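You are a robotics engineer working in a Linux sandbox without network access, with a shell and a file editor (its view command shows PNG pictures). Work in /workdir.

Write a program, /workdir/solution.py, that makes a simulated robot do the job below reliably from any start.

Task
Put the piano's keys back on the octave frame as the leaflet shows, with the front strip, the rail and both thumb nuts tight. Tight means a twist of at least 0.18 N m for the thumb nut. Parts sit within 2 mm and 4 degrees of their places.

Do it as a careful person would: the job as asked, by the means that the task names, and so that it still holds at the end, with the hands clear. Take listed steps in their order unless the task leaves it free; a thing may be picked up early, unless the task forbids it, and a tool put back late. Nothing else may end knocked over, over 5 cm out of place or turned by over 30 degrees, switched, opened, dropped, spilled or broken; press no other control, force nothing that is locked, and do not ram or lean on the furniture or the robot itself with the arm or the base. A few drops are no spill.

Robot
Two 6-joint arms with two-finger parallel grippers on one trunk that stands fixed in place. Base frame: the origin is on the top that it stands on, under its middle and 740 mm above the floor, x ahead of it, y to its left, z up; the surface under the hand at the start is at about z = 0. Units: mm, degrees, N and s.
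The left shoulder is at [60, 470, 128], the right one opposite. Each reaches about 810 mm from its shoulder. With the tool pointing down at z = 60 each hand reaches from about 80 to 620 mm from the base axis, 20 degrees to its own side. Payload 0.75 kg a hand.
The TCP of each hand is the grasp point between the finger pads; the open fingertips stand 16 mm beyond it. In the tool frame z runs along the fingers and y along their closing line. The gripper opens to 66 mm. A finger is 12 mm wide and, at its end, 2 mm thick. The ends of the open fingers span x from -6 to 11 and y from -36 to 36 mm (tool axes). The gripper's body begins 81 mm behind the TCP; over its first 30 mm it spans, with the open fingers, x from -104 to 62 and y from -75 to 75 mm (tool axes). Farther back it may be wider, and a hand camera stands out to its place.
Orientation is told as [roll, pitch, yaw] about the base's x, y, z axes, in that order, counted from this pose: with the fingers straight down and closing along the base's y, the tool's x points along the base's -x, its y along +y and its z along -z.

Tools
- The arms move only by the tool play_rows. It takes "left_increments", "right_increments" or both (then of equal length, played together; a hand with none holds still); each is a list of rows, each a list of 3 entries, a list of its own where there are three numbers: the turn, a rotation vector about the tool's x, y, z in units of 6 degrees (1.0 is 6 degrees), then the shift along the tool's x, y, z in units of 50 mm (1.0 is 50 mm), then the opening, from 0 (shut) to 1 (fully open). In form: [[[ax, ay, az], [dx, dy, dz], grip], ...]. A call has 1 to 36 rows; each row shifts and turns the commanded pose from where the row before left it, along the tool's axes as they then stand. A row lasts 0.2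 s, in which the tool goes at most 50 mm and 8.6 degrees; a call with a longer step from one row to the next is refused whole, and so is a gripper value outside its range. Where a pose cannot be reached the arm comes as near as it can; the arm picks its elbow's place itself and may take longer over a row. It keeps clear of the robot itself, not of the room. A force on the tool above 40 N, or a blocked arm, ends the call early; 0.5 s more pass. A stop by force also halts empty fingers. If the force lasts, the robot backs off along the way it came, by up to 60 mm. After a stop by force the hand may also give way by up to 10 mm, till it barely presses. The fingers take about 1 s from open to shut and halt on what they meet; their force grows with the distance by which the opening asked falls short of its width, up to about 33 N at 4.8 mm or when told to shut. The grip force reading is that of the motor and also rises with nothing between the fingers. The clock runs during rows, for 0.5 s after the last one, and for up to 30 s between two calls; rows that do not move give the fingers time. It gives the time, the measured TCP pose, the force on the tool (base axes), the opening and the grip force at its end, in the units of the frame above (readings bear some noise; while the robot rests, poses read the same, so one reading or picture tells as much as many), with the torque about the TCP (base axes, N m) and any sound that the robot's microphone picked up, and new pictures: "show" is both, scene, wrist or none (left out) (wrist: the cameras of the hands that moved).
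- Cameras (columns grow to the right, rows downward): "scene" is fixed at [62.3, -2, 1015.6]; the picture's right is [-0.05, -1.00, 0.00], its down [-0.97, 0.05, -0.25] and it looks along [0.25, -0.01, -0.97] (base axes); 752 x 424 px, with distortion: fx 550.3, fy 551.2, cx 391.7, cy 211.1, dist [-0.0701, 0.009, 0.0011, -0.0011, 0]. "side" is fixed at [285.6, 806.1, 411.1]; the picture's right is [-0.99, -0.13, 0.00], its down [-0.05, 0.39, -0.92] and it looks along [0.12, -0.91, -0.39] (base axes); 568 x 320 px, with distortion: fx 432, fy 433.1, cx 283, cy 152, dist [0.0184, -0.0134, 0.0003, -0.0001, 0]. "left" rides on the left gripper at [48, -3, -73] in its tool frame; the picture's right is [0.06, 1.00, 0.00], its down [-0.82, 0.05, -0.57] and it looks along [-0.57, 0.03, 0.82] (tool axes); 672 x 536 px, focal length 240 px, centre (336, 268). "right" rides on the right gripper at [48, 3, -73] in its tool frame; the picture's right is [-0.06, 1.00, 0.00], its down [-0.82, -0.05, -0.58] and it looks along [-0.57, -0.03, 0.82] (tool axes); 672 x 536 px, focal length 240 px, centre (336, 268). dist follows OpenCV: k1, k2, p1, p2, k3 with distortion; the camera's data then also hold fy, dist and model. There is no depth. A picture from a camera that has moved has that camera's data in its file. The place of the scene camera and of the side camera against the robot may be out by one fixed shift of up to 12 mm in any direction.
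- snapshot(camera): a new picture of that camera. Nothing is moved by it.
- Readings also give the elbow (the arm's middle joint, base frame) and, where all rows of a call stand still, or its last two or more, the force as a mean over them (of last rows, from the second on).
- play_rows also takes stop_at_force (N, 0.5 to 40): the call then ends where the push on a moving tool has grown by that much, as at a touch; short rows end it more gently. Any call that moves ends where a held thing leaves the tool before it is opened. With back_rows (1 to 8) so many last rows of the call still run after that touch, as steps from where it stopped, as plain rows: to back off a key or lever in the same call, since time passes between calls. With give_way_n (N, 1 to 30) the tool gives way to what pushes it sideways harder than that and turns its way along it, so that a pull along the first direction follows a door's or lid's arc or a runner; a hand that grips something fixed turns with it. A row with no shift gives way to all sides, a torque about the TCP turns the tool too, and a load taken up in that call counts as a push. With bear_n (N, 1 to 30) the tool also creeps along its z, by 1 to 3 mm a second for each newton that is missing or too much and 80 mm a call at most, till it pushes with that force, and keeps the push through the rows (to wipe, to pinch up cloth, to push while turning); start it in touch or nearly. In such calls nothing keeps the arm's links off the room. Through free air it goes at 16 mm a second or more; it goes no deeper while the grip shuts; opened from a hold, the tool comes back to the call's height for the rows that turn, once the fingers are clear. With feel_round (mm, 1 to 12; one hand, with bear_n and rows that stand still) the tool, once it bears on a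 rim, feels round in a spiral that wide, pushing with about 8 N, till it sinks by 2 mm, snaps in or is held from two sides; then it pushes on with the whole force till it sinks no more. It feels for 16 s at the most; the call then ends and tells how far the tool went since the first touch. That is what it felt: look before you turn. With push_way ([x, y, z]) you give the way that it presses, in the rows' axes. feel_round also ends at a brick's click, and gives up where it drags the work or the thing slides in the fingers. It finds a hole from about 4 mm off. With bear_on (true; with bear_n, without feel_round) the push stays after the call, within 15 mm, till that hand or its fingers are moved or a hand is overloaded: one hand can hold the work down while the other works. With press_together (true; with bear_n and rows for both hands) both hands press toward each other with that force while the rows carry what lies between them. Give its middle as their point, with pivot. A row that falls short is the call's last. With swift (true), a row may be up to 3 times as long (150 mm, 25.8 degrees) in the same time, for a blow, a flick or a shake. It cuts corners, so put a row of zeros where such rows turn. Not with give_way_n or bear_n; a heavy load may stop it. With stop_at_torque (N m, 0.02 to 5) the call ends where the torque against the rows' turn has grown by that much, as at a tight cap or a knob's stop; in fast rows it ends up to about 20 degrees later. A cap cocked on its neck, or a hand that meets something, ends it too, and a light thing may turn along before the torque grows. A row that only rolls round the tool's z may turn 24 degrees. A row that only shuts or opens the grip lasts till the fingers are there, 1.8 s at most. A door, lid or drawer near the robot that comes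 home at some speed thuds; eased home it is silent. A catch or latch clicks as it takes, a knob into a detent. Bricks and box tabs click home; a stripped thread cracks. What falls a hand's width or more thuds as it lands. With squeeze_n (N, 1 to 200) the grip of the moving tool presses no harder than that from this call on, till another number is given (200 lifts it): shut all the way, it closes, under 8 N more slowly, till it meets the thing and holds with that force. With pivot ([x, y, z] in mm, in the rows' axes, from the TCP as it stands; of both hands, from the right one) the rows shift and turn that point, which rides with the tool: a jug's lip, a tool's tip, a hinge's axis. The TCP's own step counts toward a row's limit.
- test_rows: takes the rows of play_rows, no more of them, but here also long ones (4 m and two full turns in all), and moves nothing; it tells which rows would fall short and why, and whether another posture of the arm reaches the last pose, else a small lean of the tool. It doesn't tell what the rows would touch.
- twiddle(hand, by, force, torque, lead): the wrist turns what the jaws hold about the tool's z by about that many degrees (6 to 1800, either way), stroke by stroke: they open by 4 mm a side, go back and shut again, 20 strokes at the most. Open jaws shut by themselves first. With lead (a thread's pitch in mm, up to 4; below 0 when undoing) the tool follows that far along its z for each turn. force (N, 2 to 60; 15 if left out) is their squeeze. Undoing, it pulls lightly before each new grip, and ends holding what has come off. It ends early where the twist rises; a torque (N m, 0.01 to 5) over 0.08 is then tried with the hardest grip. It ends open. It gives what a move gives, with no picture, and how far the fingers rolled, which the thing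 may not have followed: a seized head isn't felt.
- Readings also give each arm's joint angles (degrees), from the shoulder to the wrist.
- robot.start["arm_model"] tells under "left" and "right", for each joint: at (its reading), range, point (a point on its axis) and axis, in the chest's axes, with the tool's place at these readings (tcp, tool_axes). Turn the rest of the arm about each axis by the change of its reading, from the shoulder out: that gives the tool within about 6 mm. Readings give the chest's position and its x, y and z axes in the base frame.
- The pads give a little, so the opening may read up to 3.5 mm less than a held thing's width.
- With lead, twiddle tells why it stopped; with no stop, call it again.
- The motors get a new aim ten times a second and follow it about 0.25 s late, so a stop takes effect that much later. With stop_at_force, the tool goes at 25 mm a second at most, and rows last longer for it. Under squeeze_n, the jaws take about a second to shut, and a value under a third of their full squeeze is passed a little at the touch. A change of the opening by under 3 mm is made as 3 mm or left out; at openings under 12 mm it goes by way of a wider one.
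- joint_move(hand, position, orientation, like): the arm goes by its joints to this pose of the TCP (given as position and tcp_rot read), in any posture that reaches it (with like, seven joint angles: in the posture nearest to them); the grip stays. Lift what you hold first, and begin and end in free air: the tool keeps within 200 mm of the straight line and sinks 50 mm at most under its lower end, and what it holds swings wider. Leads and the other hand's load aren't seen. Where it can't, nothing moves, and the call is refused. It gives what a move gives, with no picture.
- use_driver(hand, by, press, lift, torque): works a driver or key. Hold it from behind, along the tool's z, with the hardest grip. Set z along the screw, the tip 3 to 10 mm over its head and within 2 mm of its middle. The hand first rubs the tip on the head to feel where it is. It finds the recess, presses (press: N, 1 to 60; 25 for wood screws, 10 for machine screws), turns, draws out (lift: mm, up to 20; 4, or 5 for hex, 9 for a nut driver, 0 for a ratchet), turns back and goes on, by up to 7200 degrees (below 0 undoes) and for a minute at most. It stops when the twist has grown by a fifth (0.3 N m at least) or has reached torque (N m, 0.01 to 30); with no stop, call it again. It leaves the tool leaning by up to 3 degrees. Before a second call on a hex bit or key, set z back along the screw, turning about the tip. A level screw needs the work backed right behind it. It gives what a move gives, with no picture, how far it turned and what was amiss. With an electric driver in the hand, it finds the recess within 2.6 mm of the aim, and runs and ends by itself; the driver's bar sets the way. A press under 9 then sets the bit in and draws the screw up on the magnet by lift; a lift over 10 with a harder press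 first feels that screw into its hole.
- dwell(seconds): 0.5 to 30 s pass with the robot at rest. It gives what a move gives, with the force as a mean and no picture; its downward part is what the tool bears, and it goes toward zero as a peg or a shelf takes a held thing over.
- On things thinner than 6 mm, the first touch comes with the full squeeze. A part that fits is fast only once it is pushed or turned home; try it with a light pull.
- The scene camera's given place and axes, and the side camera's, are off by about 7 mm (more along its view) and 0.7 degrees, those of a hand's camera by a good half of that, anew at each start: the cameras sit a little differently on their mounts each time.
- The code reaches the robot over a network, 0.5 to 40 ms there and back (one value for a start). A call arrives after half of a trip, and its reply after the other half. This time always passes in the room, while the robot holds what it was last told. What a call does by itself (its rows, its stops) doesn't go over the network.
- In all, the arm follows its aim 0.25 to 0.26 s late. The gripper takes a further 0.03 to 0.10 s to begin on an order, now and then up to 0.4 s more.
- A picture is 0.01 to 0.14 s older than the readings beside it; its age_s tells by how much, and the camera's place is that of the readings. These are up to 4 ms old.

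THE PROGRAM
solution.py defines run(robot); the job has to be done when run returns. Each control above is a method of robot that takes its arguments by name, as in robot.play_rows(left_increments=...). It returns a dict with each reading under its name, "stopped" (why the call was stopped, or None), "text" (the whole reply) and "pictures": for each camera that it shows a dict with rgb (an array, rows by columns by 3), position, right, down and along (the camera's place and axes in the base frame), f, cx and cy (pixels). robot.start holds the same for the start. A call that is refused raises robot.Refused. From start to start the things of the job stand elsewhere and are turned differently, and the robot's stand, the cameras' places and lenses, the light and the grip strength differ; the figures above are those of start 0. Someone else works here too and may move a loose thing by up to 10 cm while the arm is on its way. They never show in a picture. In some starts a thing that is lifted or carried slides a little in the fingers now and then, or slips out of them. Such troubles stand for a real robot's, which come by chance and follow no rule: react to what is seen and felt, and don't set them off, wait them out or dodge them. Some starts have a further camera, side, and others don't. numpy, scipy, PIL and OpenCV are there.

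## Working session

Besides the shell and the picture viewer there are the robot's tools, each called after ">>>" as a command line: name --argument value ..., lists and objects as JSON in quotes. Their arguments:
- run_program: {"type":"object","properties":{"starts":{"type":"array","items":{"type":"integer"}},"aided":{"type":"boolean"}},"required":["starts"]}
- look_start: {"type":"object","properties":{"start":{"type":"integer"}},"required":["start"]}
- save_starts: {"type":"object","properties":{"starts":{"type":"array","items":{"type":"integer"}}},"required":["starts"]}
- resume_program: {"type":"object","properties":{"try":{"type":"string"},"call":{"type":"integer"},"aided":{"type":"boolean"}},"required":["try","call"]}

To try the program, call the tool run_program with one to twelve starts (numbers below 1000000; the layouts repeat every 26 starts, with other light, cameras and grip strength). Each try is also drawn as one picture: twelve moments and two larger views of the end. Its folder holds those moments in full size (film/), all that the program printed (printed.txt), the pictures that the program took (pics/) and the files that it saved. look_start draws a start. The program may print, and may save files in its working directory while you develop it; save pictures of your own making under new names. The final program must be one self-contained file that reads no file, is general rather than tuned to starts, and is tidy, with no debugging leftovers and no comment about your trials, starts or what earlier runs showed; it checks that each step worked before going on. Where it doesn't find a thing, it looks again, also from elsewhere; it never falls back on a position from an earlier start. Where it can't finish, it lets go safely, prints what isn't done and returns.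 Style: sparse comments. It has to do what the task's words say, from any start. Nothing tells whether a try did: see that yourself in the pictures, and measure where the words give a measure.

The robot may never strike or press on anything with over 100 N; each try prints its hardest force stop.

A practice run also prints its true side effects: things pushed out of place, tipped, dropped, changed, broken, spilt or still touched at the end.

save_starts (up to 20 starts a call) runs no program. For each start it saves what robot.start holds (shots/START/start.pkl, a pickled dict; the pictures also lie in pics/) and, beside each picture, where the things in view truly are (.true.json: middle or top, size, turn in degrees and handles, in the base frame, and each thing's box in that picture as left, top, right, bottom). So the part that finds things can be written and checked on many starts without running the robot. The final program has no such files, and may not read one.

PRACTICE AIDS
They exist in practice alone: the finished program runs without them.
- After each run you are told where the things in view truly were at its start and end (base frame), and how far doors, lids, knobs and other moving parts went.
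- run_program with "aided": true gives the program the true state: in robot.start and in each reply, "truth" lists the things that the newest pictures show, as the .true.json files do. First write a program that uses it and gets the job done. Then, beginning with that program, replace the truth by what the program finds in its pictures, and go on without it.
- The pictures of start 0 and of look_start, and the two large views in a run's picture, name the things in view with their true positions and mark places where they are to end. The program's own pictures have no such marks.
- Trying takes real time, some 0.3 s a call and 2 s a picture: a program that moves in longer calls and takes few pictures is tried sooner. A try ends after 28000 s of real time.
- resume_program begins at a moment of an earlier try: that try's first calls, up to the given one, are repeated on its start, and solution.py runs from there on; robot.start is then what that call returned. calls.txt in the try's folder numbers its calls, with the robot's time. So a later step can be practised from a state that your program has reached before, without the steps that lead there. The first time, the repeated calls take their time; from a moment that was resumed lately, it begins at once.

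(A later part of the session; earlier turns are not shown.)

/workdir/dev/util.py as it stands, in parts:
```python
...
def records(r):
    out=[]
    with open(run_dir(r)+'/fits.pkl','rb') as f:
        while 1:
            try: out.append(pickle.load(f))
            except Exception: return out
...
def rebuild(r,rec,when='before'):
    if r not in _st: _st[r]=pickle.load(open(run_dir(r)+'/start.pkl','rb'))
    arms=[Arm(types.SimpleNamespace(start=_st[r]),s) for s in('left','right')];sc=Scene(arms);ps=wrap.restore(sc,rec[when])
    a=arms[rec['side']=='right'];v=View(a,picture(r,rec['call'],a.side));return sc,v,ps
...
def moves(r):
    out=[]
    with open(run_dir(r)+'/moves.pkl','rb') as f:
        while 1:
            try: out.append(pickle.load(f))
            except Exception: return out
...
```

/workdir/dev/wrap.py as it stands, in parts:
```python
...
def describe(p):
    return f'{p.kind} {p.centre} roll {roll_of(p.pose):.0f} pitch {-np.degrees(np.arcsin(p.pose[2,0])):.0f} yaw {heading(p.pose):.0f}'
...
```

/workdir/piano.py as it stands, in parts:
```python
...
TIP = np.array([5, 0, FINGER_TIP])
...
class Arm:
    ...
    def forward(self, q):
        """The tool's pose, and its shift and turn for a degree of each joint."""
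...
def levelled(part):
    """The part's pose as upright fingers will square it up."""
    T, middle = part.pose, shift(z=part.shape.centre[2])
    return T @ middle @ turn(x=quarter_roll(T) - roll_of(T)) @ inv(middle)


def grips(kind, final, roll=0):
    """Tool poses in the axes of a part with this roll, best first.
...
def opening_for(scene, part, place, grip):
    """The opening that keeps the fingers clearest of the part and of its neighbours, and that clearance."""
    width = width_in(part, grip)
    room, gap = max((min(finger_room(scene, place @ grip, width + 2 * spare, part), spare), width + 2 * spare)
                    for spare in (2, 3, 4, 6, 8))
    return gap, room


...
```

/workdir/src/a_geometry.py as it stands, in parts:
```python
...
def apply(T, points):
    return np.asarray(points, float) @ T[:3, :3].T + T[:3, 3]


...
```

>>> run_program --starts '[570,571,562,568,572,574,576,578,580,582,585,588]'

```text
start 570: the program ran to its end; ended at 1053 s after 725 calls; force stops 0; side effects: none; picture: runs/036_start570/film.png
truly, at the start (base frame, mm): octave frame middle [289.0, -1.0, 48.0], turned -92.0 degrees; red-dot key middle [319.0, 313.0, 22.0], turned -92.0 degrees; black piano key middle [298.0, -259.0, 28.0], turned -92.0 degrees; orange-dot key middle [301.0, -161.0, 22.0], turned -92.0 degrees; black piano key middle [296.0, -301.0, 28.0], turned -92.0 degrees; yellow-dot key middle [315.0, 213.0, 22.0], turned -92.0 degrees; green-dot key middle [299.0, -211.0, 22.0], turned -92.0 degrees; black piano key middle [295.0, -343.0, 28.0], turned -92.0 degrees; blue-dot key middle [321.0, 363.0, 22.0], turned -92.0 degrees; black piano key middle [418.0, -250.0, 28.0], turned -2.0 degrees; purple-dot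 key middle [313.0, 163.0, 22.0], turned -92.0 degrees; black piano key middle [459.0, -252.0, 28.0], turned -2.0 degrees; pink-dot key middle [317.0, 263.0, 22.0], turned -92.0 degrees; front strip middle [467.0, 257.0, 25.0], turned -92.0 degrees; key rail middle [457.0, -7.0, 19.0], turned -92.0 degrees; thumb nut middle [194.0, 303.0, 21.0], turned -92.0 degrees
truly, at the end (base frame, mm): octave frame middle [286.0, 1.0, 48.0], turned -92.0 degrees; red-dot key middle [296.0, 70.0, 46.0], turned -92.0 degrees; black piano key middle [322.0, 61.0, 52.0], turned -91.0 degrees; orange-dot key middle [295.0, 47.0, 46.0], turned -92.0 degrees; black piano key middle [319.0, -36.0, 52.0], turned -92.0 degrees; yellow-dot key middle [295.0, 24.0, 46.0], turned -91.0 degrees; green-dot key middle [294.0, 1.0, 46.0], turned -92.0 degrees; black piano key middle [318.0, -63.0, 52.0], turned -92.0 degrees; blue-dot key middle [293.0, -23.0, 46.0], turned -92.0 degrees; black piano key middle [321.0, 32.0, 52.0], turned -92.0 degrees; purple-dot key middle [293.0, -47.0, 46.0], turned -91.0 degrees; black piano key middle [320.0, -9.0, 52.0], turned -91.0 degrees; pink-dot key middle [292.0, -70.0, 46.0], turned -91.0 degrees; front strip middle [184.0, 3.0, 39.0], turned -92.0 degrees; key rail middle [352.0, -1.0, 64.0], turned -92.0 degrees; thumb nut middle [349.0, -105.0, 80.0], turned 49.0 degrees
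ssssss|C pLc|D p<51:it is not where it was>sEpLc|E pLc|F pLc|G pLc|A pLc|B pdpLc|black pdpLc|black pLc|black pLc|black pLc|black pLc|strip pLc|rail pLc|nut pLTc|nut pdpLTc calls 725 t 1053 real 2316

start 571: the program ran to its end; ended at 1217 s after 791 calls; force stops 0; side effects: none; picture: runs/036_start571/film.png
truly, at the start (base frame, mm): octave frame middle [292.0, 12.0, 48.0], turned -92.0 degrees; red-dot key middle [322.0, 326.0, 22.0], turned -92.0 degrees; black piano key middle [301.0, -247.0, 28.0], turned -92.0 degrees; orange-dot key middle [304.0, -149.0, 22.0], turned -92.0 degrees; black piano key middle [299.0, -289.0, 28.0], turned -92.0 degrees; yellow-dot key middle [318.0, 226.0, 22.0], turned -92.0 degrees; green-dot key middle [302.0, -199.0, 22.0], turned -92.0 degrees; black piano key middle [298.0, -331.0, 28.0], turned -92.0 degrees; blue-dot key middle [324.0, 376.0, 22.0], turned -92.0 degrees; black piano key middle [420.0, -238.0, 28.0], turned -2.0 degrees; purple-dot key middle [316.0, 176.0, 22.0], turned -92.0 degrees; black piano key middle [462.0, -239.0, 28.0], turned -2.0 degrees; pink-dot key middle [320.0, 276.0, 22.0], turned -92.0 degrees; front strip middle [470.0, 270.0, 25.0], turned -92.0 degrees; key rail middle [460.0, 5.0, 19.0], turned -92.0 degrees; thumb nut middle [197.0, 316.0, 21.0], turned -92.0 degrees
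truly, at the end (base frame, mm): octave frame middle [291.0, 13.0, 48.0], turned -92.0 degrees; red-dot key middle [302.0, 83.0, 46.0], turned -92.0 degrees; black piano key middle [327.0, 73.0, 52.0], turned -91.0 degrees; orange-dot key middle [300.0, 59.0, 46.0], turned -92.0 degrees; black piano key middle [324.0, -23.0, 52.0], turned -91.0 degrees; yellow-dot key middle [300.0, 37.0, 46.0], turned -92.0 degrees; green-dot key middle [299.0, 13.0, 46.0], turned -92.0 degrees; black piano key middle [323.0, -50.0, 52.0], turned -92.0 degrees; blue-dot key middle [299.0, -10.0, 46.0], turned -92.0 degrees; black piano key middle [326.0, 45.0, 52.0], turned -92.0 degrees; purple-dot key middle [298.0, -34.0, 46.0], turned -92.0 degrees; black piano key middle [325.0, 3.0, 52.0], turned -91.0 degrees; pink-dot key middle [297.0, -57.0, 46.0], turned -92.0 degrees; front strip middle [188.0, 16.0, 39.0], turned -91.0 degrees; key rail middle [358.0, 12.0, 64.0], turned -92.0 degrees; thumb nut middle [354.0, -93.0, 80.0], turned -32.0 degrees
ssssss|C pLc|D pdpLc|E pLc|F pLc|G pLc|A pLc|B pdpLc|black pdpLc|black pdpLc|black pLc|black pLc|black pL<405:the right arm ht hand): the held t>sEUpOdspLc|strip pLc|rail pLc|nut pLTc|nut pdpLTc calls 791 t 1217 real 2454

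start 562: the program ran to its end; ended at 1328 s after 913 calls; force stops 0; side effects: none; picture: runs/036_start562/film.png
truly, at the start (base frame, mm): octave frame middle [279.0, 58.0, 48.0], turned -95.0 degrees; red-dot key middle [325.0, 371.0, 22.0], turned -95.0 degrees; black piano key middle [275.0, -200.0, 28.0], turned -95.0 degrees; orange-dot key middle [283.0, -103.0, 22.0], turned -95.0 degrees; black piano key middle [271.0, -242.0, 28.0], turned -95.0 degrees; yellow-dot key middle [316.0, 271.0, 22.0], turned -95.0 degrees; green-dot key middle [278.0, -152.0, 22.0], turned -95.0 degrees; black piano key middle [268.0, -284.0, 28.0], turned -95.0 degrees; blue-dot key middle [329.0, 420.0, 22.0], turned -95.0 degrees; black piano key middle [395.0, -197.0, 28.0], turned -5.0 degrees; purple-dot key middle [311.0, 221.0, 22.0], turned -95.0 degrees; black piano key middle [437.0, -200.0, 28.0], turned -5.0 degrees; pink-dot key middle [320.0, 321.0, 22.0], turned -95.0 degrees; front strip middle [470.0, 308.0, 25.0], turned -95.0 degrees; key rail middle [446.0, 44.0, 19.0], turned -95.0 degrees; thumb nut middle [199.0, 367.0, 21.0], turned -95.0 degrees
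truly, at the end (base frame, mm): octave frame middle [275.0, 69.0, 48.0], turned -90.0 degrees; red-dot key middle [284.0, 139.0, 46.0], turned -90.0 degrees; black piano key middle [309.0, 130.0, 52.0], turned -90.0 degrees; orange-dot key middle [284.0, 116.0, 46.0], turned -90.0 degrees; black piano key middle [309.0, 34.0, 52.0], turned -90.0 degrees; yellow-dot key middle [284.0, 92.0, 46.0], turned -90.0 degrees; green-dot key middle [283.0, 69.0, 46.0], turned -90.0 degrees; black piano key middle [309.0, 7.0, 52.0], turned -90.0 degrees; blue-dot key middle [284.0, 45.0, 46.0], turned -90.0 degrees; black piano key middle [309.0, 101.0, 52.0], turned -90.0 degrees; purple-dot key middle [284.0, 22.0, 46.0], turned -90.0 degrees; black piano key middle [309.0, 60.0, 52.0], turned -90.0 degrees; pink-dot key middle [283.0, -1.0, 46.0], turned -90.0 degrees; front strip middle [173.0, 69.0, 39.0], turned -90.0 degrees; key rail middle [341.0, 69.0, 64.0], turned -90.0 degrees; thumb nut middle [341.0, -35.0, 80.0], turned 61.0 degrees
ssssss|C pLc|D pdpLc|E pLc|F pdpLc|G pLc|A pLc|B pLc|black pdpLc|black pdpLc|black pdpLc|black pLLc|black pLLc|strip pLc|rail pLc|nut pLTc|nut pdpLTc calls 913 t 1328 real 2712

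start 568: the program ran to its end; ended at 1078 s after 756 calls; force stops 0; side effects: none; picture: runs/036_start568/film.png
truly, at the start (base frame, mm): octave frame middle [293.0, -4.0, 48.0], turned -88.0 degrees; red-dot key middle [300.0, 312.0, 22.0], turned -88.0 degrees; black piano key middle [321.0, -261.0, 28.0], turned -88.0 degrees; orange-dot key middle [316.0, -163.0, 22.0], turned -88.0 degrees; black piano key middle [322.0, -303.0, 28.0], turned -88.0 degrees; yellow-dot key middle [303.0, 212.0, 22.0], turned -88.0 degrees; green-dot key middle [318.0, -213.0, 22.0], turned -88.0 degrees; black piano key middle [324.0, -345.0, 28.0], turned -88.0 degrees; blue-dot key middle [298.0, 362.0, 22.0], turned -88.0 degrees; black piano key middle [439.0, -243.0, 28.0], turned 2.0 degrees; purple-dot key middle [305.0, 162.0, 22.0], turned -88.0 degrees; black piano key middle [481.0, -241.0, 28.0], turned 2.0 degrees; pink-dot key middle [301.0, 262.0, 22.0], turned -88.0 degrees; front strip middle [451.0, 267.0, 25.0], turned -88.0 degrees; key rail middle [461.0, 2.0, 19.0], turned -88.0 degrees; thumb nut middle [175.0, 292.0, 21.0], turned -88.0 degrees
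truly, at the end (base frame, mm): octave frame middle [290.0, 0.0, 48.0], turned -86.0 degrees; red-dot key middle [294.0, 71.0, 46.0], turned -86.0 degrees; black piano key middle [322.0, 35.0, 52.0], turned -86.0 degrees; orange-dot key middle [295.0, 48.0, 46.0], turned -86.0 degrees; black piano key middle [326.0, -33.0, 52.0], turned -86.0 degrees; yellow-dot key middle [297.0, 24.0, 46.0], turned -86.0 degrees; green-dot key middle [298.0, 1.0, 46.0], turned -86.0 degrees; black piano key middle [329.0, -60.0, 52.0], turned -86.0 degrees; blue-dot key middle [300.0, -23.0, 46.0], turned -86.0 degrees; black piano key middle [320.0, 63.0, 52.0], turned -86.0 degrees; purple-dot key middle [302.0, -46.0, 46.0], turned -86.0 degrees; black piano key middle [324.0, -7.0, 52.0], turned -86.0 degrees; pink-dot key middle [304.0, -69.0, 46.0], turned -86.0 degrees; front strip middle [188.0, -8.0, 39.0], turned -86.0 degrees; key rail middle [356.0, 4.0, 64.0], turned -86.0 degrees; thumb nut middle [363.0, -99.0, 80.0], turned 34.0 degrees
ssssss|C pLc|D pLc|E pLc|F pLc|G pLc|A pLc|B pdpLc|black pd<252:the right arm ht hand): the held t>spdpLc|black pLc|black pLc|black pLLc|black pLc|strip pLc|rail pLc|nut pLTc|nut pdpLTc calls 756 t 1078 real 2424

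start 572: the program ran to its end; ended at 1072 s after 709 calls; force stops 0; side effects: none; picture: runs/036_start572/film.png
truly, at the start (base frame, mm): octave frame middle [302.0, -35.0, 48.0], turned -89.0 degrees; red-dot key middle [313.0, 281.0, 22.0], turned -89.0 degrees; black piano key middle [327.0, -292.0, 28.0], turned -89.0 degrees; orange-dot key middle [324.0, -194.0, 22.0], turned -89.0 degrees; black piano key middle [328.0, -334.0, 28.0], turned -89.0 degrees; yellow-dot key middle [315.0, 181.0, 22.0], turned -89.0 degrees; green-dot key middle [325.0, -244.0, 22.0], turned -89.0 degrees; black piano key middle [329.0, -376.0, 28.0], turned -89.0 degrees; blue-dot key middle [311.0, 331.0, 22.0], turned -89.0 degrees; black piano key middle [446.0, -275.0, 28.0], turned 1.0 degrees; purple-dot key middle [316.0, 131.0, 22.0], turned -89.0 degrees; black piano key middle [488.0, -274.0, 28.0], turned 1.0 degrees; pink-dot key middle [314.0, 231.0, 22.0], turned -89.0 degrees; front strip middle [464.0, 234.0, 25.0], turned -89.0 degrees; key rail middle [470.0, -31.0, 19.0], turned -89.0 degrees; thumb nut middle [188.0, 263.0, 21.0], turned -89.0 degrees
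truly, at the end (base frame, mm): octave frame middle [298.0, -37.0, 48.0], turned -90.0 degrees; red-dot key middle [306.0, 33.0, 46.0], turned -90.0 degrees; black piano key middle [332.0, 24.0, 52.0], turned -90.0 degrees; orange-dot key middle [306.0, 10.0, 46.0], turned -90.0 degrees; black piano key middle [332.0, -72.0, 52.0], turned -90.0 degrees; yellow-dot key middle [306.0, -13.0, 46.0], turned -90.0 degrees; green-dot key middle [306.0, -37.0, 46.0], turned -90.0 degrees; black piano key middle [332.0, -99.0, 52.0], turned -90.0 degrees; blue-dot key middle [306.0, -61.0, 46.0], turned -90.0 degrees; black piano key middle [332.0, -4.0, 52.0], turned -90.0 degrees; purple-dot key middle [306.0, -84.0, 46.0], turned -90.0 degrees; black piano key middle [332.0, -45.0, 52.0], turned -90.0 degrees; pink-dot key middle [306.0, -107.0, 46.0], turned -90.0 degrees; front strip middle [195.0, -37.0, 39.0], turned -90.0 degrees; key rail middle [364.0, -37.0, 64.0], turned -90.0 degrees; thumb nut middle [364.0, -141.0, 80.0], turned 48.0 degrees
ssssss|C pLc|D pLc|E pLc|F pLc|G pdpLc|A pdpLc|B pdpLc|black pLc|black pLLc|black pLc|black pLc|black pLc|strip pLc|rail pLc|nut pLTc|nut pdpLTc calls 709 t 1072 real 2267

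start 574: the program ran to its end; ended at 1183 s after 813 calls; force stops 0; side effects: none; picture: runs/036_start574/film.png
truly, at the start (base frame, mm): octave frame middle [303.0, -20.0, 48.0], turned -91.0 degrees; red-dot key middle [327.0, 294.0, 22.0], turned -91.0 degrees; black piano key middle [318.0, -278.0, 28.0], turned -91.0 degrees; orange-dot key middle [318.0, -180.0, 22.0], turned -91.0 degrees; black piano key middle [317.0, -320.0, 28.0], turned -91.0 degrees; yellow-dot key middle [326.0, 194.0, 22.0], turned -91.0 degrees; green-dot key middle [317.0, -230.0, 22.0], turned -91.0 degrees; black piano key middle [316.0, -362.0, 28.0], turned -91.0 degrees; blue-dot key middle [328.0, 344.0, 22.0], turned -91.0 degrees; black piano key middle [437.0, -267.0, 28.0], turned -1.0 degrees; purple-dot key middle [325.0, 144.0, 22.0], turned -91.0 degrees; black piano key middle [479.0, -268.0, 28.0], turned -1.0 degrees; pink-dot key middle [326.0, 244.0, 22.0], turned -91.0 degrees; front strip middle [476.0, 242.0, 25.0], turned -91.0 degrees; key rail middle [471.0, -23.0, 19.0], turned -91.0 degrees; thumb nut middle [202.0, 282.0, 21.0], turned -91.0 degrees
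truly, at the end (base frame, mm): octave frame middle [303.0, -19.0, 48.0], turned -91.0 degrees; red-dot key middle [312.0, 51.0, 46.0], turned -91.0 degrees; black piano key middle [338.0, 42.0, 52.0], turned -91.0 degrees; orange-dot key middle [312.0, 28.0, 46.0], turned -91.0 degrees; black piano key middle [337.0, -54.0, 52.0], turned -91.0 degrees; yellow-dot key middle [311.0, 4.0, 46.0], turned -91.0 degrees; green-dot key middle [311.0, -19.0, 46.0], turned -91.0 degrees; black piano key middle [336.0, -81.0, 52.0], turned -91.0 degrees; blue-dot key middle [311.0, -42.0, 46.0], turned -91.0 degrees; black piano key middle [338.0, 14.0, 52.0], turned -90.0 degrees; purple-dot key middle [311.0, -66.0, 46.0], turned -91.0 degrees; black piano key middle [337.0, -28.0, 52.0], turned -91.0 degrees; pink-dot key middle [310.0, -89.0, 46.0], turned -90.0 degrees; front strip middle [200.0, -18.0, 39.0], turned -90.0 degrees; key rail middle [369.0, -20.0, 64.0], turned -90.0 degrees; thumb nut middle [368.0, -124.0, 80.0], turned 47.0 degrees
ssssss|C pLc|D pLc|E pLc|F pLc|G p<137:it is not where it was>spLc|A pdpLc|B pdpLc|black pdpLc|black pLc|black pLLc|black pLc|black pLLc|strip pLc|rail pLc|nut pLTc|nut pdpL<672:the right arm ht hand): the held t>sEKspLTc calls 813 t 1183 real 2480

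start 576: the program ran to its end; ended at 1032 s after 722 calls; force stops 0; side effects: none; picture: runs/036_start576/film.png
truly, at the start (base frame, mm): octave frame middle [289.0, 2.0, 48.0], turned -93.0 degrees; red-dot key middle [326.0, 315.0, 22.0], turned -93.0 degrees; black piano key middle [293.0, -257.0, 28.0], turned -93.0 degrees; orange-dot key middle [298.0, -159.0, 22.0], turned -93.0 degrees; black piano key middle [290.0, -299.0, 28.0], turned -93.0 degrees; yellow-dot key middle [320.0, 215.0, 22.0], turned -93.0 degrees; green-dot key middle [295.0, -209.0, 22.0], turned -93.0 degrees; black piano key middle [288.0, -341.0, 28.0], turned -93.0 degrees; blue-dot key middle [329.0, 365.0, 22.0], turned -93.0 degrees; black piano key middle [413.0, -250.0, 28.0], turned -3.0 degrees; purple-dot key middle [321.0, 150.0, 22.0], turned -96.0 degrees; black piano key middle [455.0, -253.0, 28.0], turned -3.0 degrees; pink-dot key middle [323.0, 265.0, 22.0], turned -93.0 degrees; front strip middle [473.0, 256.0, 25.0], turned -93.0 degrees; key rail middle [457.0, -8.0, 19.0], turned -93.0 degrees; thumb nut middle [200.0, 307.0, 21.0], turned -93.0 degrees
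truly, at the end (base frame, mm): octave frame middle [290.0, 3.0, 48.0], turned -93.0 degrees; red-dot key middle [301.0, 73.0, 46.0], turned -93.0 degrees; black piano key middle [327.0, 62.0, 52.0], turned -93.0 degrees; orange-dot key middle [300.0, 49.0, 46.0], turned -93.0 degrees; black piano key middle [323.0, -34.0, 52.0], turned -93.0 degrees; yellow-dot key middle [299.0, 26.0, 46.0], turned -93.0 degrees; green-dot key middle [298.0, 2.0, 46.0], turned -93.0 degrees; black piano key middle [321.0, -61.0, 52.0], turned -93.0 degrees; blue-dot key middle [298.0, -21.0, 46.0], turned -93.0 degrees; black piano key middle [326.0, 34.0, 52.0], turned -93.0 degrees; purple-dot key middle [296.0, -44.0, 46.0], turned -93.0 degrees; black piano key middle [324.0, -8.0, 52.0], turned -93.0 degrees; pink-dot key middle [295.0, -68.0, 46.0], turned -93.0 degrees; front strip middle [188.0, 8.0, 39.0], turned -93.0 degrees; key rail middle [356.0, 0.0, 64.0], turned -93.0 degrees; thumb nut middle [351.0, -104.0, 80.0], turned 63.0 degrees
ssssss|C pLc|D pLc|E pLc|F pLc|G pLc|A pLc|B pdpLc|black pdpLc|black pLLc|black pLc|black pLc|black pLc|strip pLc|rail pLc|nut pLTc|nut pdpLTc calls 722 t 1032 real 2191

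start 578: the program ran to its end; ended at 190 s after 114 calls; force stops 11, the hardest at 57 N; side effects: none; picture: runs/036_start578/film.png
truly, at the start (base frame, mm): octave frame middle [289.0, -13.0, 48.0], turned -95.0 degrees; red-dot key middle [334.0, 299.0, 22.0], turned -95.0 degrees; black piano key middle [287.0, -272.0, 28.0], turned -95.0 degrees; orange-dot key middle [294.0, -174.0, 22.0], turned -95.0 degrees; black piano key middle [283.0, -314.0, 28.0], turned -95.0 degrees; yellow-dot key middle [325.0, 200.0, 22.0], turned -95.0 degrees; green-dot key middle [290.0, -224.0, 22.0], turned -95.0 degrees; black piano key middle [280.0, -356.0, 28.0], turned -95.0 degrees; blue-dot key middle [338.0, 349.0, 22.0], turned -95.0 degrees; black piano key middle [407.0, -268.0, 28.0], turned -5.0 degrees; purple-dot key middle [321.0, 150.0, 22.0], turned -95.0 degrees; black piano key middle [449.0, -271.0, 28.0], turned -5.0 degrees; pink-dot key middle [329.0, 249.0, 22.0], turned -95.0 degrees; front strip middle [479.0, 237.0, 25.0], turned -95.0 degrees; key rail middle [457.0, -27.0, 19.0], turned -95.0 degrees; thumb nut middle [208.0, 295.0, 21.0], turned -95.0 degrees
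truly, at the end (base frame, mm): octave frame middle [290.0, -13.0, 48.0], turned -95.0 degrees; red-dot key middle [336.0, 329.0, 23.0], turned -91.0 degrees; black piano key middle [287.0, -272.0, 28.0], turned -95.0 degrees; orange-dot key middle [294.0, -174.0, 22.0], turned -95.0 degrees; black piano key middle [284.0, -314.0, 28.0], turned -95.0 degrees; yellow-dot key middle [326.0, 199.0, 22.0], turned -95.0 degrees; green-dot key middle [290.0, -224.0, 22.0], turned -95.0 degrees; black piano key middle [280.0, -356.0, 28.0], turned -95.0 degrees; blue-dot key middle [343.0, 347.0, 22.0], turned -95.0 degrees; black piano key middle [407.0, -268.0, 28.0], turned -5.0 degrees; purple-dot key middle [322.0, 150.0, 22.0], turned -95.0 degrees; black piano key middle [449.0, -272.0, 28.0], turned -5.0 degrees; pink-dot key middle [330.0, 249.0, 22.0], turned -95.0 degrees; front strip middle [480.0, 237.0, 25.0], turned -95.0 degrees; key rail middle [457.0, -27.0, 19.0], turned -95.0 degrees; thumb nut middle [209.0, 295.0, 21.0], turned -95.0 degrees
ssssss|C pL<27:the left arm s hand): the held thi>sEUp<43:the left arm s hand): the force on>Up<50:the left arm s hand): the force on>Up<57:the left arm s hand): the force on>Up<64:the left arm s hand): the force on>Up<71:the left arm s hand): the force on>Up<78:the left arm s hand): the force on>Up<85:the left arm s hand): the force on>Up<92:the left arm s hand): the force on>Up<99:the left arm s hand): the force on>Up<106:the left arm s hand): the force on>Up<113:the left arm s hand): the force on><113:the left arm s hand): the force on> calls 114 t 190 real 388

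start 580: the program ran to its end; ended at 1115 s after 746 calls; force stops 0; side effects: none; picture: runs/036_start580/film.png
truly, at the start (base frame, mm): octave frame middle [300.0, -32.0, 48.0], turned -92.0 degrees; red-dot key middle [342.0, 278.0, 22.0], turned -87.0 degrees; black piano key middle [310.0, -291.0, 28.0], turned -92.0 degrees; orange-dot key middle [312.0, -193.0, 22.0], turned -92.0 degrees; black piano key middle [308.0, -333.0, 28.0], turned -92.0 degrees; yellow-dot key middle [326.0, 182.0, 22.0], turned -92.0 degrees; green-dot key middle [311.0, -243.0, 22.0], turned -92.0 degrees; black piano key middle [307.0, -375.0, 28.0], turned -92.0 degrees; blue-dot key middle [331.0, 332.0, 22.0], turned -92.0 degrees; black piano key middle [429.0, -281.0, 28.0], turned -2.0 degrees; purple-dot key middle [324.0, 132.0, 22.0], turned -92.0 degrees; black piano key middle [471.0, -282.0, 28.0], turned -2.0 degrees; pink-dot key middle [328.0, 232.0, 22.0], turned -92.0 degrees; front strip middle [478.0, 227.0, 25.0], turned -92.0 degrees; key rail middle [468.0, -38.0, 19.0], turned -92.0 degrees; thumb nut middle [204.0, 272.0, 21.0], turned -92.0 degrees
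truly, at the end (base frame, mm): octave frame middle [296.0, -30.0, 48.0], turned -91.0 degrees; red-dot key middle [305.0, 40.0, 46.0], turned -91.0 degrees; black piano key middle [331.0, 31.0, 52.0], turned -91.0 degrees; orange-dot key middle [305.0, 16.0, 46.0], turned -91.0 degrees; black piano key middle [329.0, -66.0, 52.0], turned -91.0 degrees; yellow-dot key middle [304.0, -6.0, 46.0], turned -91.0 degrees; green-dot key middle [304.0, -30.0, 46.0], turned -91.0 degrees; black piano key middle [328.0, -93.0, 52.0], turned -91.0 degrees; blue-dot key middle [303.0, -54.0, 46.0], turned -91.0 degrees; black piano key middle [330.0, 2.0, 52.0], turned -91.0 degrees; purple-dot key middle [302.0, -77.0, 46.0], turned -91.0 degrees; black piano key middle [329.0, -39.0, 52.0], turned -91.0 degrees; pink-dot key middle [302.0, -101.0, 46.0], turned -91.0 degrees; front strip middle [192.0, -28.0, 39.0], turned -91.0 degrees; key rail middle [361.0, -32.0, 64.0], turned -91.0 degrees; thumb nut middle [360.0, -135.0, 80.0], turned 44.0 degrees
ssssss|C pLc|D pLc|E pLc|F pLc|G pdp<154:it is not where it was>spLc|A pd<192:the left arm st hand): the held th>spLc|B pdpLc|black pLc|black pLc|black pLc|black pLLc|black pLc|strip pLc|rail pLc|nut pLTc|nut pdpLTc calls 746 t 1115 real 2429

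start 582: the program ran to its end; ended at 1101 s after 754 calls; force stops 0; side effects: none; picture: runs/036_start582/film.png
truly, at the start (base frame, mm): octave frame middle [294.0, 91.0, 48.0], turned -93.0 degrees; red-dot key middle [331.0, 404.0, 22.0], turned -93.0 degrees; black piano key middle [297.0, -168.0, 28.0], turned -93.0 degrees; orange-dot key middle [302.0, -70.0, 22.0], turned -93.0 degrees; black piano key middle [294.0, -210.0, 28.0], turned -93.0 degrees; yellow-dot key middle [324.0, 305.0, 22.0], turned -93.0 degrees; green-dot key middle [299.0, -120.0, 22.0], turned -93.0 degrees; black piano key middle [292.0, -252.0, 28.0], turned -93.0 degrees; blue-dot key middle [334.0, 454.0, 22.0], turned -93.0 degrees; black piano key middle [417.0, -161.0, 28.0], turned -3.0 degrees; purple-dot key middle [321.0, 255.0, 22.0], turned -93.0 degrees; black piano key middle [459.0, -163.0, 28.0], turned -3.0 degrees; pink-dot key middle [327.0, 354.0, 22.0], turned -93.0 degrees; front strip middle [477.0, 345.0, 25.0], turned -93.0 degrees; key rail middle [461.0, 81.0, 19.0], turned -93.0 degrees; thumb nut middle [205.0, 397.0, 21.0], turned -93.0 degrees
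truly, at the end (base frame, mm): octave frame middle [290.0, 97.0, 48.0], turned -92.0 degrees; red-dot key middle [300.0, 167.0, 46.0], turned -92.0 degrees; black piano key middle [325.0, 156.0, 52.0], turned -92.0 degrees; orange-dot key middle [299.0, 143.0, 46.0], turned -91.0 degrees; black piano key middle [323.0, 61.0, 52.0], turned -92.0 degrees; yellow-dot key middle [298.0, 120.0, 46.0], turned -92.0 degrees; green-dot key middle [297.0, 97.0, 46.0], turned -92.0 degrees; black piano key middle [322.0, 34.0, 52.0], turned -92.0 degrees; blue-dot key middle [297.0, 73.0, 46.0], turned -92.0 degrees; black piano key middle [324.0, 128.0, 52.0], turned -92.0 degrees; purple-dot key middle [297.0, 50.0, 46.0], turned -92.0 degrees; black piano key middle [324.0, 87.0, 52.0], turned -92.0 degrees; pink-dot key middle [296.0, 26.0, 46.0], turned -91.0 degrees; front strip middle [187.0, 100.0, 39.0], turned -92.0 degrees; key rail middle [356.0, 95.0, 64.0], turned -92.0 degrees; thumb nut middle [353.0, -9.0, 80.0], turned -115.0 degrees
ssssss|C pLc|D pdpLc|E pLc|F pdpLc|G pLc|A pLc|B pLc|black pdpLc|black pdpLc|black pdpLc|black pdpLc|black pLc|strip pLc|rail pLc|nut pLTc|nut pLTc calls 754 t 1101 real 2269

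start 585: the program ran to its end; ended at 1053 s after 714 calls; force stops 0; side effects: none; picture: runs/036_start585/film.png
truly, at the start (base frame, mm): octave frame middle [266.0, 24.0, 48.0], turned -96.0 degrees; red-dot key middle [316.0, 336.0, 22.0], turned -96.0 degrees; black piano key middle [259.0, -235.0, 28.0], turned -96.0 degrees; orange-dot key middle [268.0, -137.0, 22.0], turned -96.0 degrees; black piano key middle [255.0, -276.0, 28.0], turned -96.0 degrees; yellow-dot key middle [306.0, 236.0, 22.0], turned -96.0 degrees; green-dot key middle [263.0, -187.0, 22.0], turned -96.0 degrees; black piano key middle [251.0, -318.0, 28.0], turned -96.0 degrees; blue-dot key middle [321.0, 385.0, 22.0], turned -96.0 degrees; black piano key middle [379.0, -233.0, 28.0], turned -6.0 degrees; purple-dot key middle [301.0, 186.0, 22.0], turned -96.0 degrees; black piano key middle [421.0, -237.0, 28.0], turned -6.0 degrees; pink-dot key middle [311.0, 286.0, 22.0], turned -96.0 degrees; front strip middle [460.0, 271.0, 25.0], turned -96.0 degrees; key rail middle [433.0, 7.0, 19.0], turned -96.0 degrees; thumb nut middle [190.0, 333.0, 21.0], turned -96.0 degrees
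truly, at the end (base frame, mm): octave frame middle [266.0, 25.0, 48.0], turned -95.0 degrees; red-dot key middle [281.0, 94.0, 46.0], turned -96.0 degrees; black piano key middle [305.0, 83.0, 52.0], turned -95.0 degrees; orange-dot key middle [278.0, 70.0, 46.0], turned -96.0 degrees; black piano key middle [296.0, -14.0, 52.0], turned -95.0 degrees; yellow-dot key middle [276.0, 48.0, 46.0], turned -95.0 degrees; green-dot key middle [275.0, 24.0, 46.0], turned -95.0 degrees; black piano key middle [294.0, -41.0, 52.0], turned -96.0 degrees; blue-dot key middle [271.0, 0.0, 46.0], turned -95.0 degrees; black piano key middle [303.0, 54.0, 52.0], turned -96.0 degrees; purple-dot key middle [269.0, -23.0, 46.0], turned -95.0 degrees; black piano key middle [299.0, 13.0, 52.0], turned -96.0 degrees; pink-dot key middle [268.0, -46.0, 46.0], turned -96.0 degrees; front strip middle [164.0, 34.0, 39.0], turned -95.0 degrees; key rail middle [332.0, 19.0, 64.0], turned -95.0 degrees; thumb nut middle [322.0, -85.0, 80.0], turned 56.0 degrees
ssssss|C pLc|D pdpLc|E pLc|F pLc|G pLc|A pLc|B pLc|black pdpLc|black pdpLc|black pLc|black pLc|black pLc|strip pLc|rail pLc|nut pLTc|nut pdpLTc calls 714 t 1053 real 2224

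start 588: the program ran to its end; ended at 1092 s after 744 calls; force stops 0; side effects: none; picture: runs/036_start588/film.png
truly, at the start (base frame, mm): octave frame middle [279.0, 58.0, 48.0], turned -95.0 degrees; red-dot key middle [325.0, 371.0, 22.0], turned -95.0 degrees; black piano key middle [275.0, -200.0, 28.0], turned -95.0 degrees; orange-dot key middle [283.0, -103.0, 22.0], turned -95.0 degrees; black piano key middle [271.0, -242.0, 28.0], turned -95.0 degrees; yellow-dot key middle [316.0, 271.0, 22.0], turned -95.0 degrees; green-dot key middle [278.0, -152.0, 22.0], turned -95.0 degrees; black piano key middle [268.0, -284.0, 28.0], turned -95.0 degrees; blue-dot key middle [329.0, 420.0, 22.0], turned -95.0 degrees; black piano key middle [395.0, -197.0, 28.0], turned -5.0 degrees; purple-dot key middle [311.0, 221.0, 22.0], turned -95.0 degrees; black piano key middle [437.0, -200.0, 28.0], turned -5.0 degrees; pink-dot key middle [320.0, 321.0, 22.0], turned -95.0 degrees; front strip middle [470.0, 308.0, 25.0], turned -95.0 degrees; key rail middle [446.0, 44.0, 19.0], turned -95.0 degrees; thumb nut middle [199.0, 367.0, 21.0], turned -95.0 degrees
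truly, at the end (base frame, mm): octave frame middle [276.0, 59.0, 48.0], turned -95.0 degrees; red-dot key middle [291.0, 128.0, 46.0], turned -95.0 degrees; black piano key middle [315.0, 116.0, 52.0], turned -95.0 degrees; orange-dot key middle [288.0, 105.0, 46.0], turned -95.0 degrees; black piano key middle [307.0, 21.0, 52.0], turned -95.0 degrees; yellow-dot key middle [286.0, 82.0, 46.0], turned -95.0 degrees; green-dot key middle [284.0, 58.0, 46.0], turned -95.0 degrees; black piano key middle [305.0, -6.0, 52.0], turned -95.0 degrees; blue-dot key middle [283.0, 35.0, 46.0], turned -95.0 degrees; black piano key middle [313.0, 88.0, 52.0], turned -95.0 degrees; purple-dot key middle [281.0, 11.0, 46.0], turned -95.0 degrees; black piano key middle [309.0, 47.0, 52.0], turned -95.0 degrees; pink-dot key middle [278.0, -12.0, 46.0], turned -95.0 degrees; front strip middle [173.0, 68.0, 39.0], turned -95.0 degrees; key rail middle [343.0, 52.0, 64.0], turned -95.0 degrees; thumb nut middle [333.0, -51.0, 80.0], turned 53.0 degrees
ssssss|C pLc|D pdpLc|E pLc|F pdpLc|G pLc|A pLc|B pLc|black pdpLc|black pdpLc|black pdpLc|black pLc|black pLc|strip pLc|rail pLc|nut pLTc|nut pdpLTc calls 744 t 1092 real 2367
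```

```bash
cd /workdir; cat dev/lt.sh; sed -n 14,75p runs/036_start578/log.txt | cut -c1-330
```

```text
#!/bin/sh
# lt.sh run_start from to [grep -v pattern]
grep -v "joints allow\|survey\|TROUBLE${4:+\\|$4}" /workdir/runs/$(echo $1 | sed 's/_/_start/')/log.txt | awk -F'[][]' -v a=$2 -v b=$3 '/^\[/ && $2>=a && $2<=b' | sed 's/ off \[[^]]*\]//; s/  */ /g; s/\[ /[/g; s/.size.: [^]]*\],//; s/| fr.*//; s/ F \[.*//; s/\.0\([], ]\)/\1/g; s/roll/r/; s/pitch/p/; s/yaw/y/' | cut -c1-150
[18] pick left C  t=42
[21]  fit l fr 0.00 C 1.00 [326.0 298.1  89.0] off [-1.7 -0.3  0.4  5.4 -0.0  2.6] F [284.7 -15.6] -5.0 0.7s
[23]  fit l fr 0.00 C 1.00 [324.8 300.4  62.3] off [-1.6 -0.3  0.4  5.4  0.1  2.7] F [284.4 -15.5] -5.0 0.8s
[25]  fit l fr 0.00 C 1.00 [323.9 300.5  35.1] off [-1.5 -0.2  0.3  5.3  0.1  2.7] F [284.4 -15.5] -5.0 0.5s
[26] lower left C  (0, 0) t=54
[27]   !! stopped in row 6 (left hand): the held thing left the tool; the commanded pose is now the measured one ['stopped in row 6 (left hand): the held thing left the tool; the commanded pose is now the measured one']
[27] TROUBLE in lower the left arm stopped: stopped in row 6 (left hand): the held thing left the tool; the commanded pose is now the measured one
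[28] survey left (np.float64(297.6273431874672), np.float64(250.16078016679097), 240, np.float64(-5.88136715937336)) t=57
[30]  fit l fr 0.98  [298.4 255.3 242.3] off [-1.7 -0.5  0.5  5.2  0.1  2.8] F [284.3 -15.9] -5.0 0.3s
[30] FALLEN C 1 -> C [330.0 324.8  27.2] roll -88 pitch 2 yaw -2 14s
[30]       m0.96 sh0.87 ex0.79 n1042 C [330.0 324.8  27.2] roll -88 pitch 2 yaw -2
[30]       m0.94 sh0.88 ex0.79 n1043 C [330.1 325.7  24.7] roll -90 pitch 0 yaw -2
[30]       m0.98 sh0.84 ex0.75 n991 C [331.1 325.9  13.9] roll 98 pitch 0 yaw 178
[32]  fit l fr 0.89  [375.5 258.8 199.0] off [-1.6 -0.4  0.5  5.2 -0.0  2.7] F [284.5 -16.1] -5.0 0.4s
[34]  fit l fr 0.70  [334.5 388.8 202.7] off [-1.6 -0.3  0.5  5.3 -0.1  2.8] F [284.3 -16.1] -4.9 0.2s
[36]  fit l fr 0.77  [331.1 323.8 202.0] off [-1.5 -0.4  0.5  5.2 -0.1  2.8] F [284.3 -16.2] -4.9 0.2s
[36] FALLEN C 3 -> C [331.8 324.6  24.1] roll -90 pitch 1 yaw -2 17s
[36]       m0.93 sh0.80 ex0.73 n4235 C [331.8 324.6  24.1] roll -90 pitch 1 yaw -2
[36]       m0.93 sh0.80 ex0.73 n4236 C [331.8 324.6  24.2] roll -90 pitch 1 yaw -2
[36]       m0.85 sh0.76 ex0.69 n4145 C [331.0 324.3  17.7] roll 94 pitch -2 yaw 177
[36] turn_upright C t=78
[36] pick left C  t=78
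[38]  fit l fr 0.00 C 0.95 [304.3 325.3  91.5] off [-1.5 -0.3  0.4  5.4  0.1  2.7] F [284.2 -16.3] -4.9 0.3s
[40]  fit l fr 0.00 C 0.89 [302.9 325.8  63.3] off [-1.5 -0.3  0.3  5.3  0.1  2.7] F [284.2 -16.2] -4.9 0.3s
[42]  fit l fr 0.00 C 0.89 [303.4 325.0  47.3] off [-1.5 -0.3  0.3  5.3  0.1  2.7] F [284.2 -16.2] -4.9 0.4s
[43]   !! stopped in row 3 (left hand): the force on the tool passed its limit at 48 N (the readings are from after the stop); the commanded pose is now the measured one ['stopped in row 3 (left hand): the force on the tool passed its limit at 48 N (the readings are from after the stop); the commanded pose is now the measured on
[43] TROUBLE in pick the left arm stopped: stopped in row 3 (left hand): the force on the tool passed its limit at 48 N (the readings are from after the stop); the commanded pose is now the measured one
[43] turn_upright C t=102
[43] pick left C  t=102
[45]  fit l fr 0.00 C 0.94 [301.3 326.8  84.0] off [-1.5 -0.3  0.3  5.4  0.2  2.7] F [284.2 -16.2] -4.9 0.3s
[47]  fit l fr 0.00 C 0.89 [303.6 326.6  62.1] off [-1.5 -0.3  0.3  5.3  0.2  2.7] F [284.2 -16.2] -4.9 0.3s
[49]  fit l fr 0.00 C 0.89 [303.7 325.6  47.3] off [-1.5 -0.3  0.3  5.3  0.2  2.7] F [284.2 -16.2] -4.9 0.3s
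[50]   !! stopped in row 2 (left hand): the force on the tool passed its limit at 50 N (the readings are from after the stop); the commanded pose is now the measured one ['stopped in row 2 (left hand): the force on the tool passed its limit at 50 N (the readings are from after the stop); the commanded pose is now the measured on
[50] TROUBLE in pick the left arm stopped: stopped in row 2 (left hand): the force on the tool passed its limit at 50 N (the readings are from after the stop); the commanded pose is now the measured one
[50] turn_upright C t=110
[50] pick left C  t=110
[52]  fit l fr 0.00 C 0.94 [301.7 326.5  85.3] off [-1.5 -0.3  0.3  5.4  0.2  2.7] F [284.2 -16.3] -4.9 0.3s
[54]  fit l fr 0.00 C 0.89 [302.9 326.6  62.1] off [-1.4 -0.2  0.3  5.3  0.2  2.7] F [284.2 -16.3] -4.9 0.2s
[56]  fit l fr 0.00 C 0.77 [303.2 325.7  47.4] off [-1.5 -0.2  0.3  5.3  0.2  2.7] F [284.2 -16.3] -4.9 0.4s
[57]   !! stopped in row 2 (left hand): the force on the tool passed its limit at 48 N (the readings are from after the stop); the commanded pose is now the measured one ['stopped in row 2 (left hand): the force on the tool passed its limit at 48 N (the readings are from after the stop); the commanded pose is now the measured on
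[57] TROUBLE in pick the left arm stopped: stopped in row 2 (left hand): the force on the tool passed its limit at 48 N (the readings are from after the stop); the commanded pose is now the measured one
[57] turn_upright C t=119
[57] pick left C  t=119
[59]  fit l fr 0.00 C 0.95 [301.8 325.8  85.0] off [-1.5 -0.3  0.3  5.4  0.2  2.7] F [284.3 -16.3] -4.9 0.3s
[61]  fit l fr 0.00 C 0.90 [303.4 325.8  62.7] off [-1.4 -0.3  0.3  5.3  0.2  2.7] F [284.3 -16.3] -4.9 0.4s
[63]  fit l fr 0.00 C 0.89 [304.2 325.4  47.3] off [-1.4 -0.2  0.3  5.3  0.2  2.7] F [284.3 -16.4] -4.9 0.2s
[64]   !! stopped in row 2 (left hand): the force on the tool passed its limit at 44 N (the readings are from after the stop); the commanded pose is now the measured one ['stopped in row 2 (left hand): the force on the tool passed its limit at 44 N (the readings are from after the stop); the commanded pose is now the measured on
[64] TROUBLE in pick the left arm stopped: stopped in row 2 (left hand): the force on the tool passed its limit at 44 N (the readings are from after the stop); the commanded pose is now the measured one
[64] turn_upright C t=127
[64] pick left C  t=127
[66]  fit l fr 0.00 C 0.94 [303.3 326.7  84.8] off [-1.4 -0.2  0.2  5.3  0.2  2.7] F [284.4 -16.4] -4.9 0.3s
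[68]  fit l fr 0.00 C 0.91 [303.1 325.0  62.5] off [-1.4 -0.2  0.2  5.3  0.2  2.7] F [284.4 -16.4] -4.9 0.3s
[70]  fit l fr 0.00 C 0.91 [303.3 325.8  47.3] off [-1.4 -0.2  0.2  5.3  0.2  2.7] F [284.4 -16.4] -4.9 0.3s
[71]   !! stopped in row 2 (left hand): the force on the tool passed its limit at 57 N (the readings are from after the stop); the commanded pose is now the measured one ['stopped in row 2 (left hand): the force on the tool passed its limit at 57 N (the readings are from after the stop); the commanded pose is now the measured on
[71] TROUBLE in pick the left arm stopped: stopped in row 2 (left hand): the force on the tool passed its limit at 57 N (the readings are from after the stop); the commanded pose is now the measured one
[71] turn_upright C t=135
[71] pick left C  t=135
[73]  fit l fr 0.00 C 0.92 [305.4 326.0  85.0] off [-1.4 -0.2  0.2  5.3  0.2  2.7] F [284.3 -16.4] -4.9 0.3s
[75]  fit l fr 0.00 C 0.91 [303.7 326.2  62.4] off [-1.4 -0.2  0.2  5.3  0.2  2.7] F [284.4 -16.4] -4.9 0.4s
[77]  fit l fr 0.00 C 0.70 [304.0 325.4  47.4] off [-1.4 -0.2  0.2  5.3  0.2  2.7] F [284.3 -16.4] -4.9 0.3s
[78]   !! stopped in row 3 (left hand): the force on the tool passed its limit at 54 N (the readings are from after the stop); the commanded pose is now the measured one ['stopped in row 3 (left hand): the force on the tool passed its limit at 54 N (the readings are from after the stop); the commanded pose is now the measured on
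[78] TROUBLE in pick the left arm stopped: stopped in row 3 (left hand): the force on the tool passed its limit at 54 N (the readings are from after the stop); the commanded pose is now the measured one
```

View /workdir/runs/036_start578/film.png

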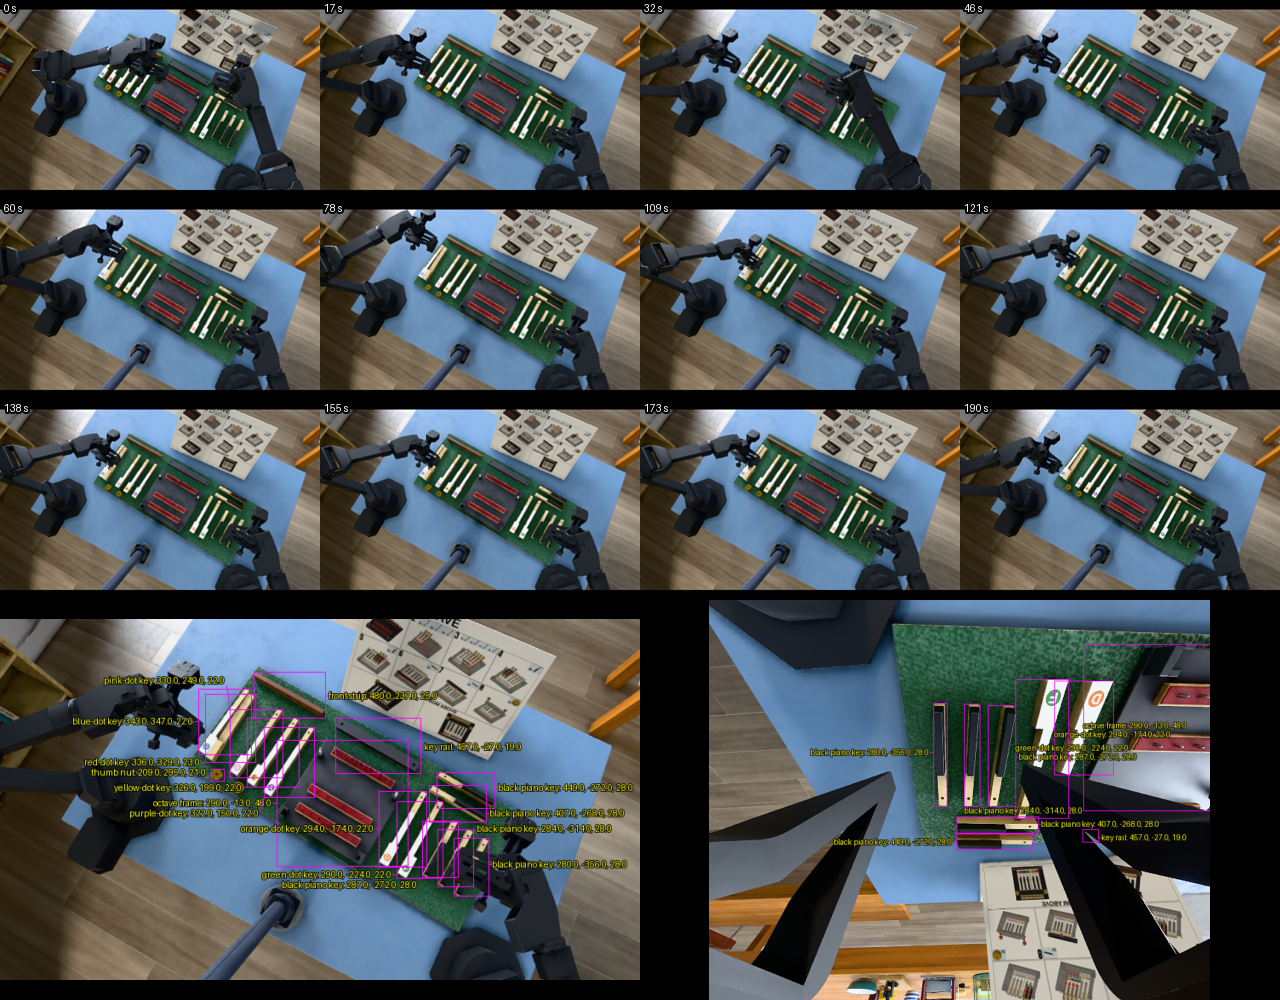

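```bash
cd /workdir; export OMP_NUM_THREADS=1; cat dev/mz.py; python dev/mz.py 1.0 0 0 672 400 2 036_578:36 036_578:38 036_578:40 036_578:42; cd dev; python - <<'P'
from util import *
r='036_578'
for c in(36,38,40,42):
    rec=[x for x in records(r) if x['call']==c][-1];sc,v,ps=rebuild(r,rec,'after')
    print(c,[(wrap.describe(p),round(rec['match'].get(i,0),2)) for i,p in enumerate(ps) if p.kind in 'CG'])
C=[p for p in ps if p.kind=='C'][0]
for g in grips('C',False,-90)[:10]:
    print(apply(g,TIP),opening_for(sc,C,levelled(C),g))
print(apply(v.arm.pose,TIP))
for m in moves(r):
    if 41<=m[0]<=44: print(m[0],m[8],m[9],apply(v.arm.forward(m[5]+m[7])[0],TIP),apply(v.arm.forward(m[4][-1]+m[7])[0],TIP))
P
```

```text
from util import *
# mz.py S x0 y0 x1 y1 cols run:call[r][f] ...   (f: refit with current code)
S=float(sys.argv[1]);x0,y0,x1,y1=[int(int(v)*S) for v in sys.argv[2:6]];cols=int(sys.argv[6]);ims=[];C={}
for a in sys.argv[7:]:
    if ':' in a: r,a=a.split(':')
    if r not in C: C[r]={x['call']:x for x in records(r)}
    c=int(a.rstrip('rf'))
    if c in C[r] and 'r' not in a:
        sc,v,ps=rebuild(r,C[r][c],'before' if 'f' in a else 'after')
        if 'f' in a:
            sc.enough=.45;m=refit(sc,v,ps,C[r][c]);print(r,c,round(m.get(sc.frame,0),2),[(ps[i].kind,round(m.get(ps[i],0),2),ps[i].place[:3,3]) for i in C[r][c]['free'] if i>=0])
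        im=draw(sc,v,S)
    else: im=cv2.resize(cv2.imread(picfile(r,c)),None,fx=S,fy=S,interpolation=cv2.INTER_CUBIC)
    im=(255*(im[y0:y1,x0:x1]/255)**.7).astype('u1');cv2.putText(im,f'{r}:{c}',(5,im.shape[0]-8),0,.6,(0,255,255),2);ims.append(im)
sheet(ims,cols)
36 [('G [333.45 344.91  21.90] roll -0 pitch -0 yaw -5', np.float64(0.98))]
38 [('G [332.65 345.38  21.90] roll -0 pitch -0 yaw -5', np.float64(0.98)), ('C [331.08 324.94  25.44] roll -90 pitch 2 yaw -2', np.float64(0.95))]
40 [('G [332.55 345.78  21.91] roll -0 pitch -0 yaw -5', np.float64(0.97)), ('C [331.17 325.35  25.27] roll -90 pitch 2 yaw -2', np.float64(0.89))]
42 [('G [332.87 345.62  21.92] roll -0 pitch -0 yaw -5', np.float64(0.94)), ('C [329.18 325.55  25.43] roll -90 pitch 1 yaw -2', np.float64(0.89))]
[-95.00   0.50   9.91] (np.float64(35.82), np.float64(0.0))
[-95.00   0.50   9.91] (np.float64(35.82), np.float64(0.0))
[-107.00    0.50    9.91] (np.float64(35.82), np.float64(0.0))
[-107.00    0.50    9.91] (np.float64(35.82), np.float64(0.0))
[-83.00   0.50   9.91] (np.float64(35.82), np.float64(0.0))
[-83.00   0.50   9.91] (np.float64(35.82), np.float64(0.0))
[-119.00    0.50    9.91] (np.float64(35.82), np.float64(0.0))
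[-119.00    0.50    9.91] (np.float64(35.82), np.float64(0.0))
[-71.00   0.50   9.91] (np.float64(35.82), np.float64(0.0))
[-71.00   0.50   9.91] (np.float64(35.82), np.float64(0.0))
[298.05 325.10  31.46]
41 36.8 [-6.70  2.00 35.10] [298.01 325.17  31.22] [295.18 327.92  17.81]
43 36.5 [0.60 1.00 5.00] [298.60 324.75  31.77] [292.68 329.58   7.51]
44 35.8 [0.80 0.50 1.90] [295.91 327.00  67.83] [293.92 327.26  65.45]
```

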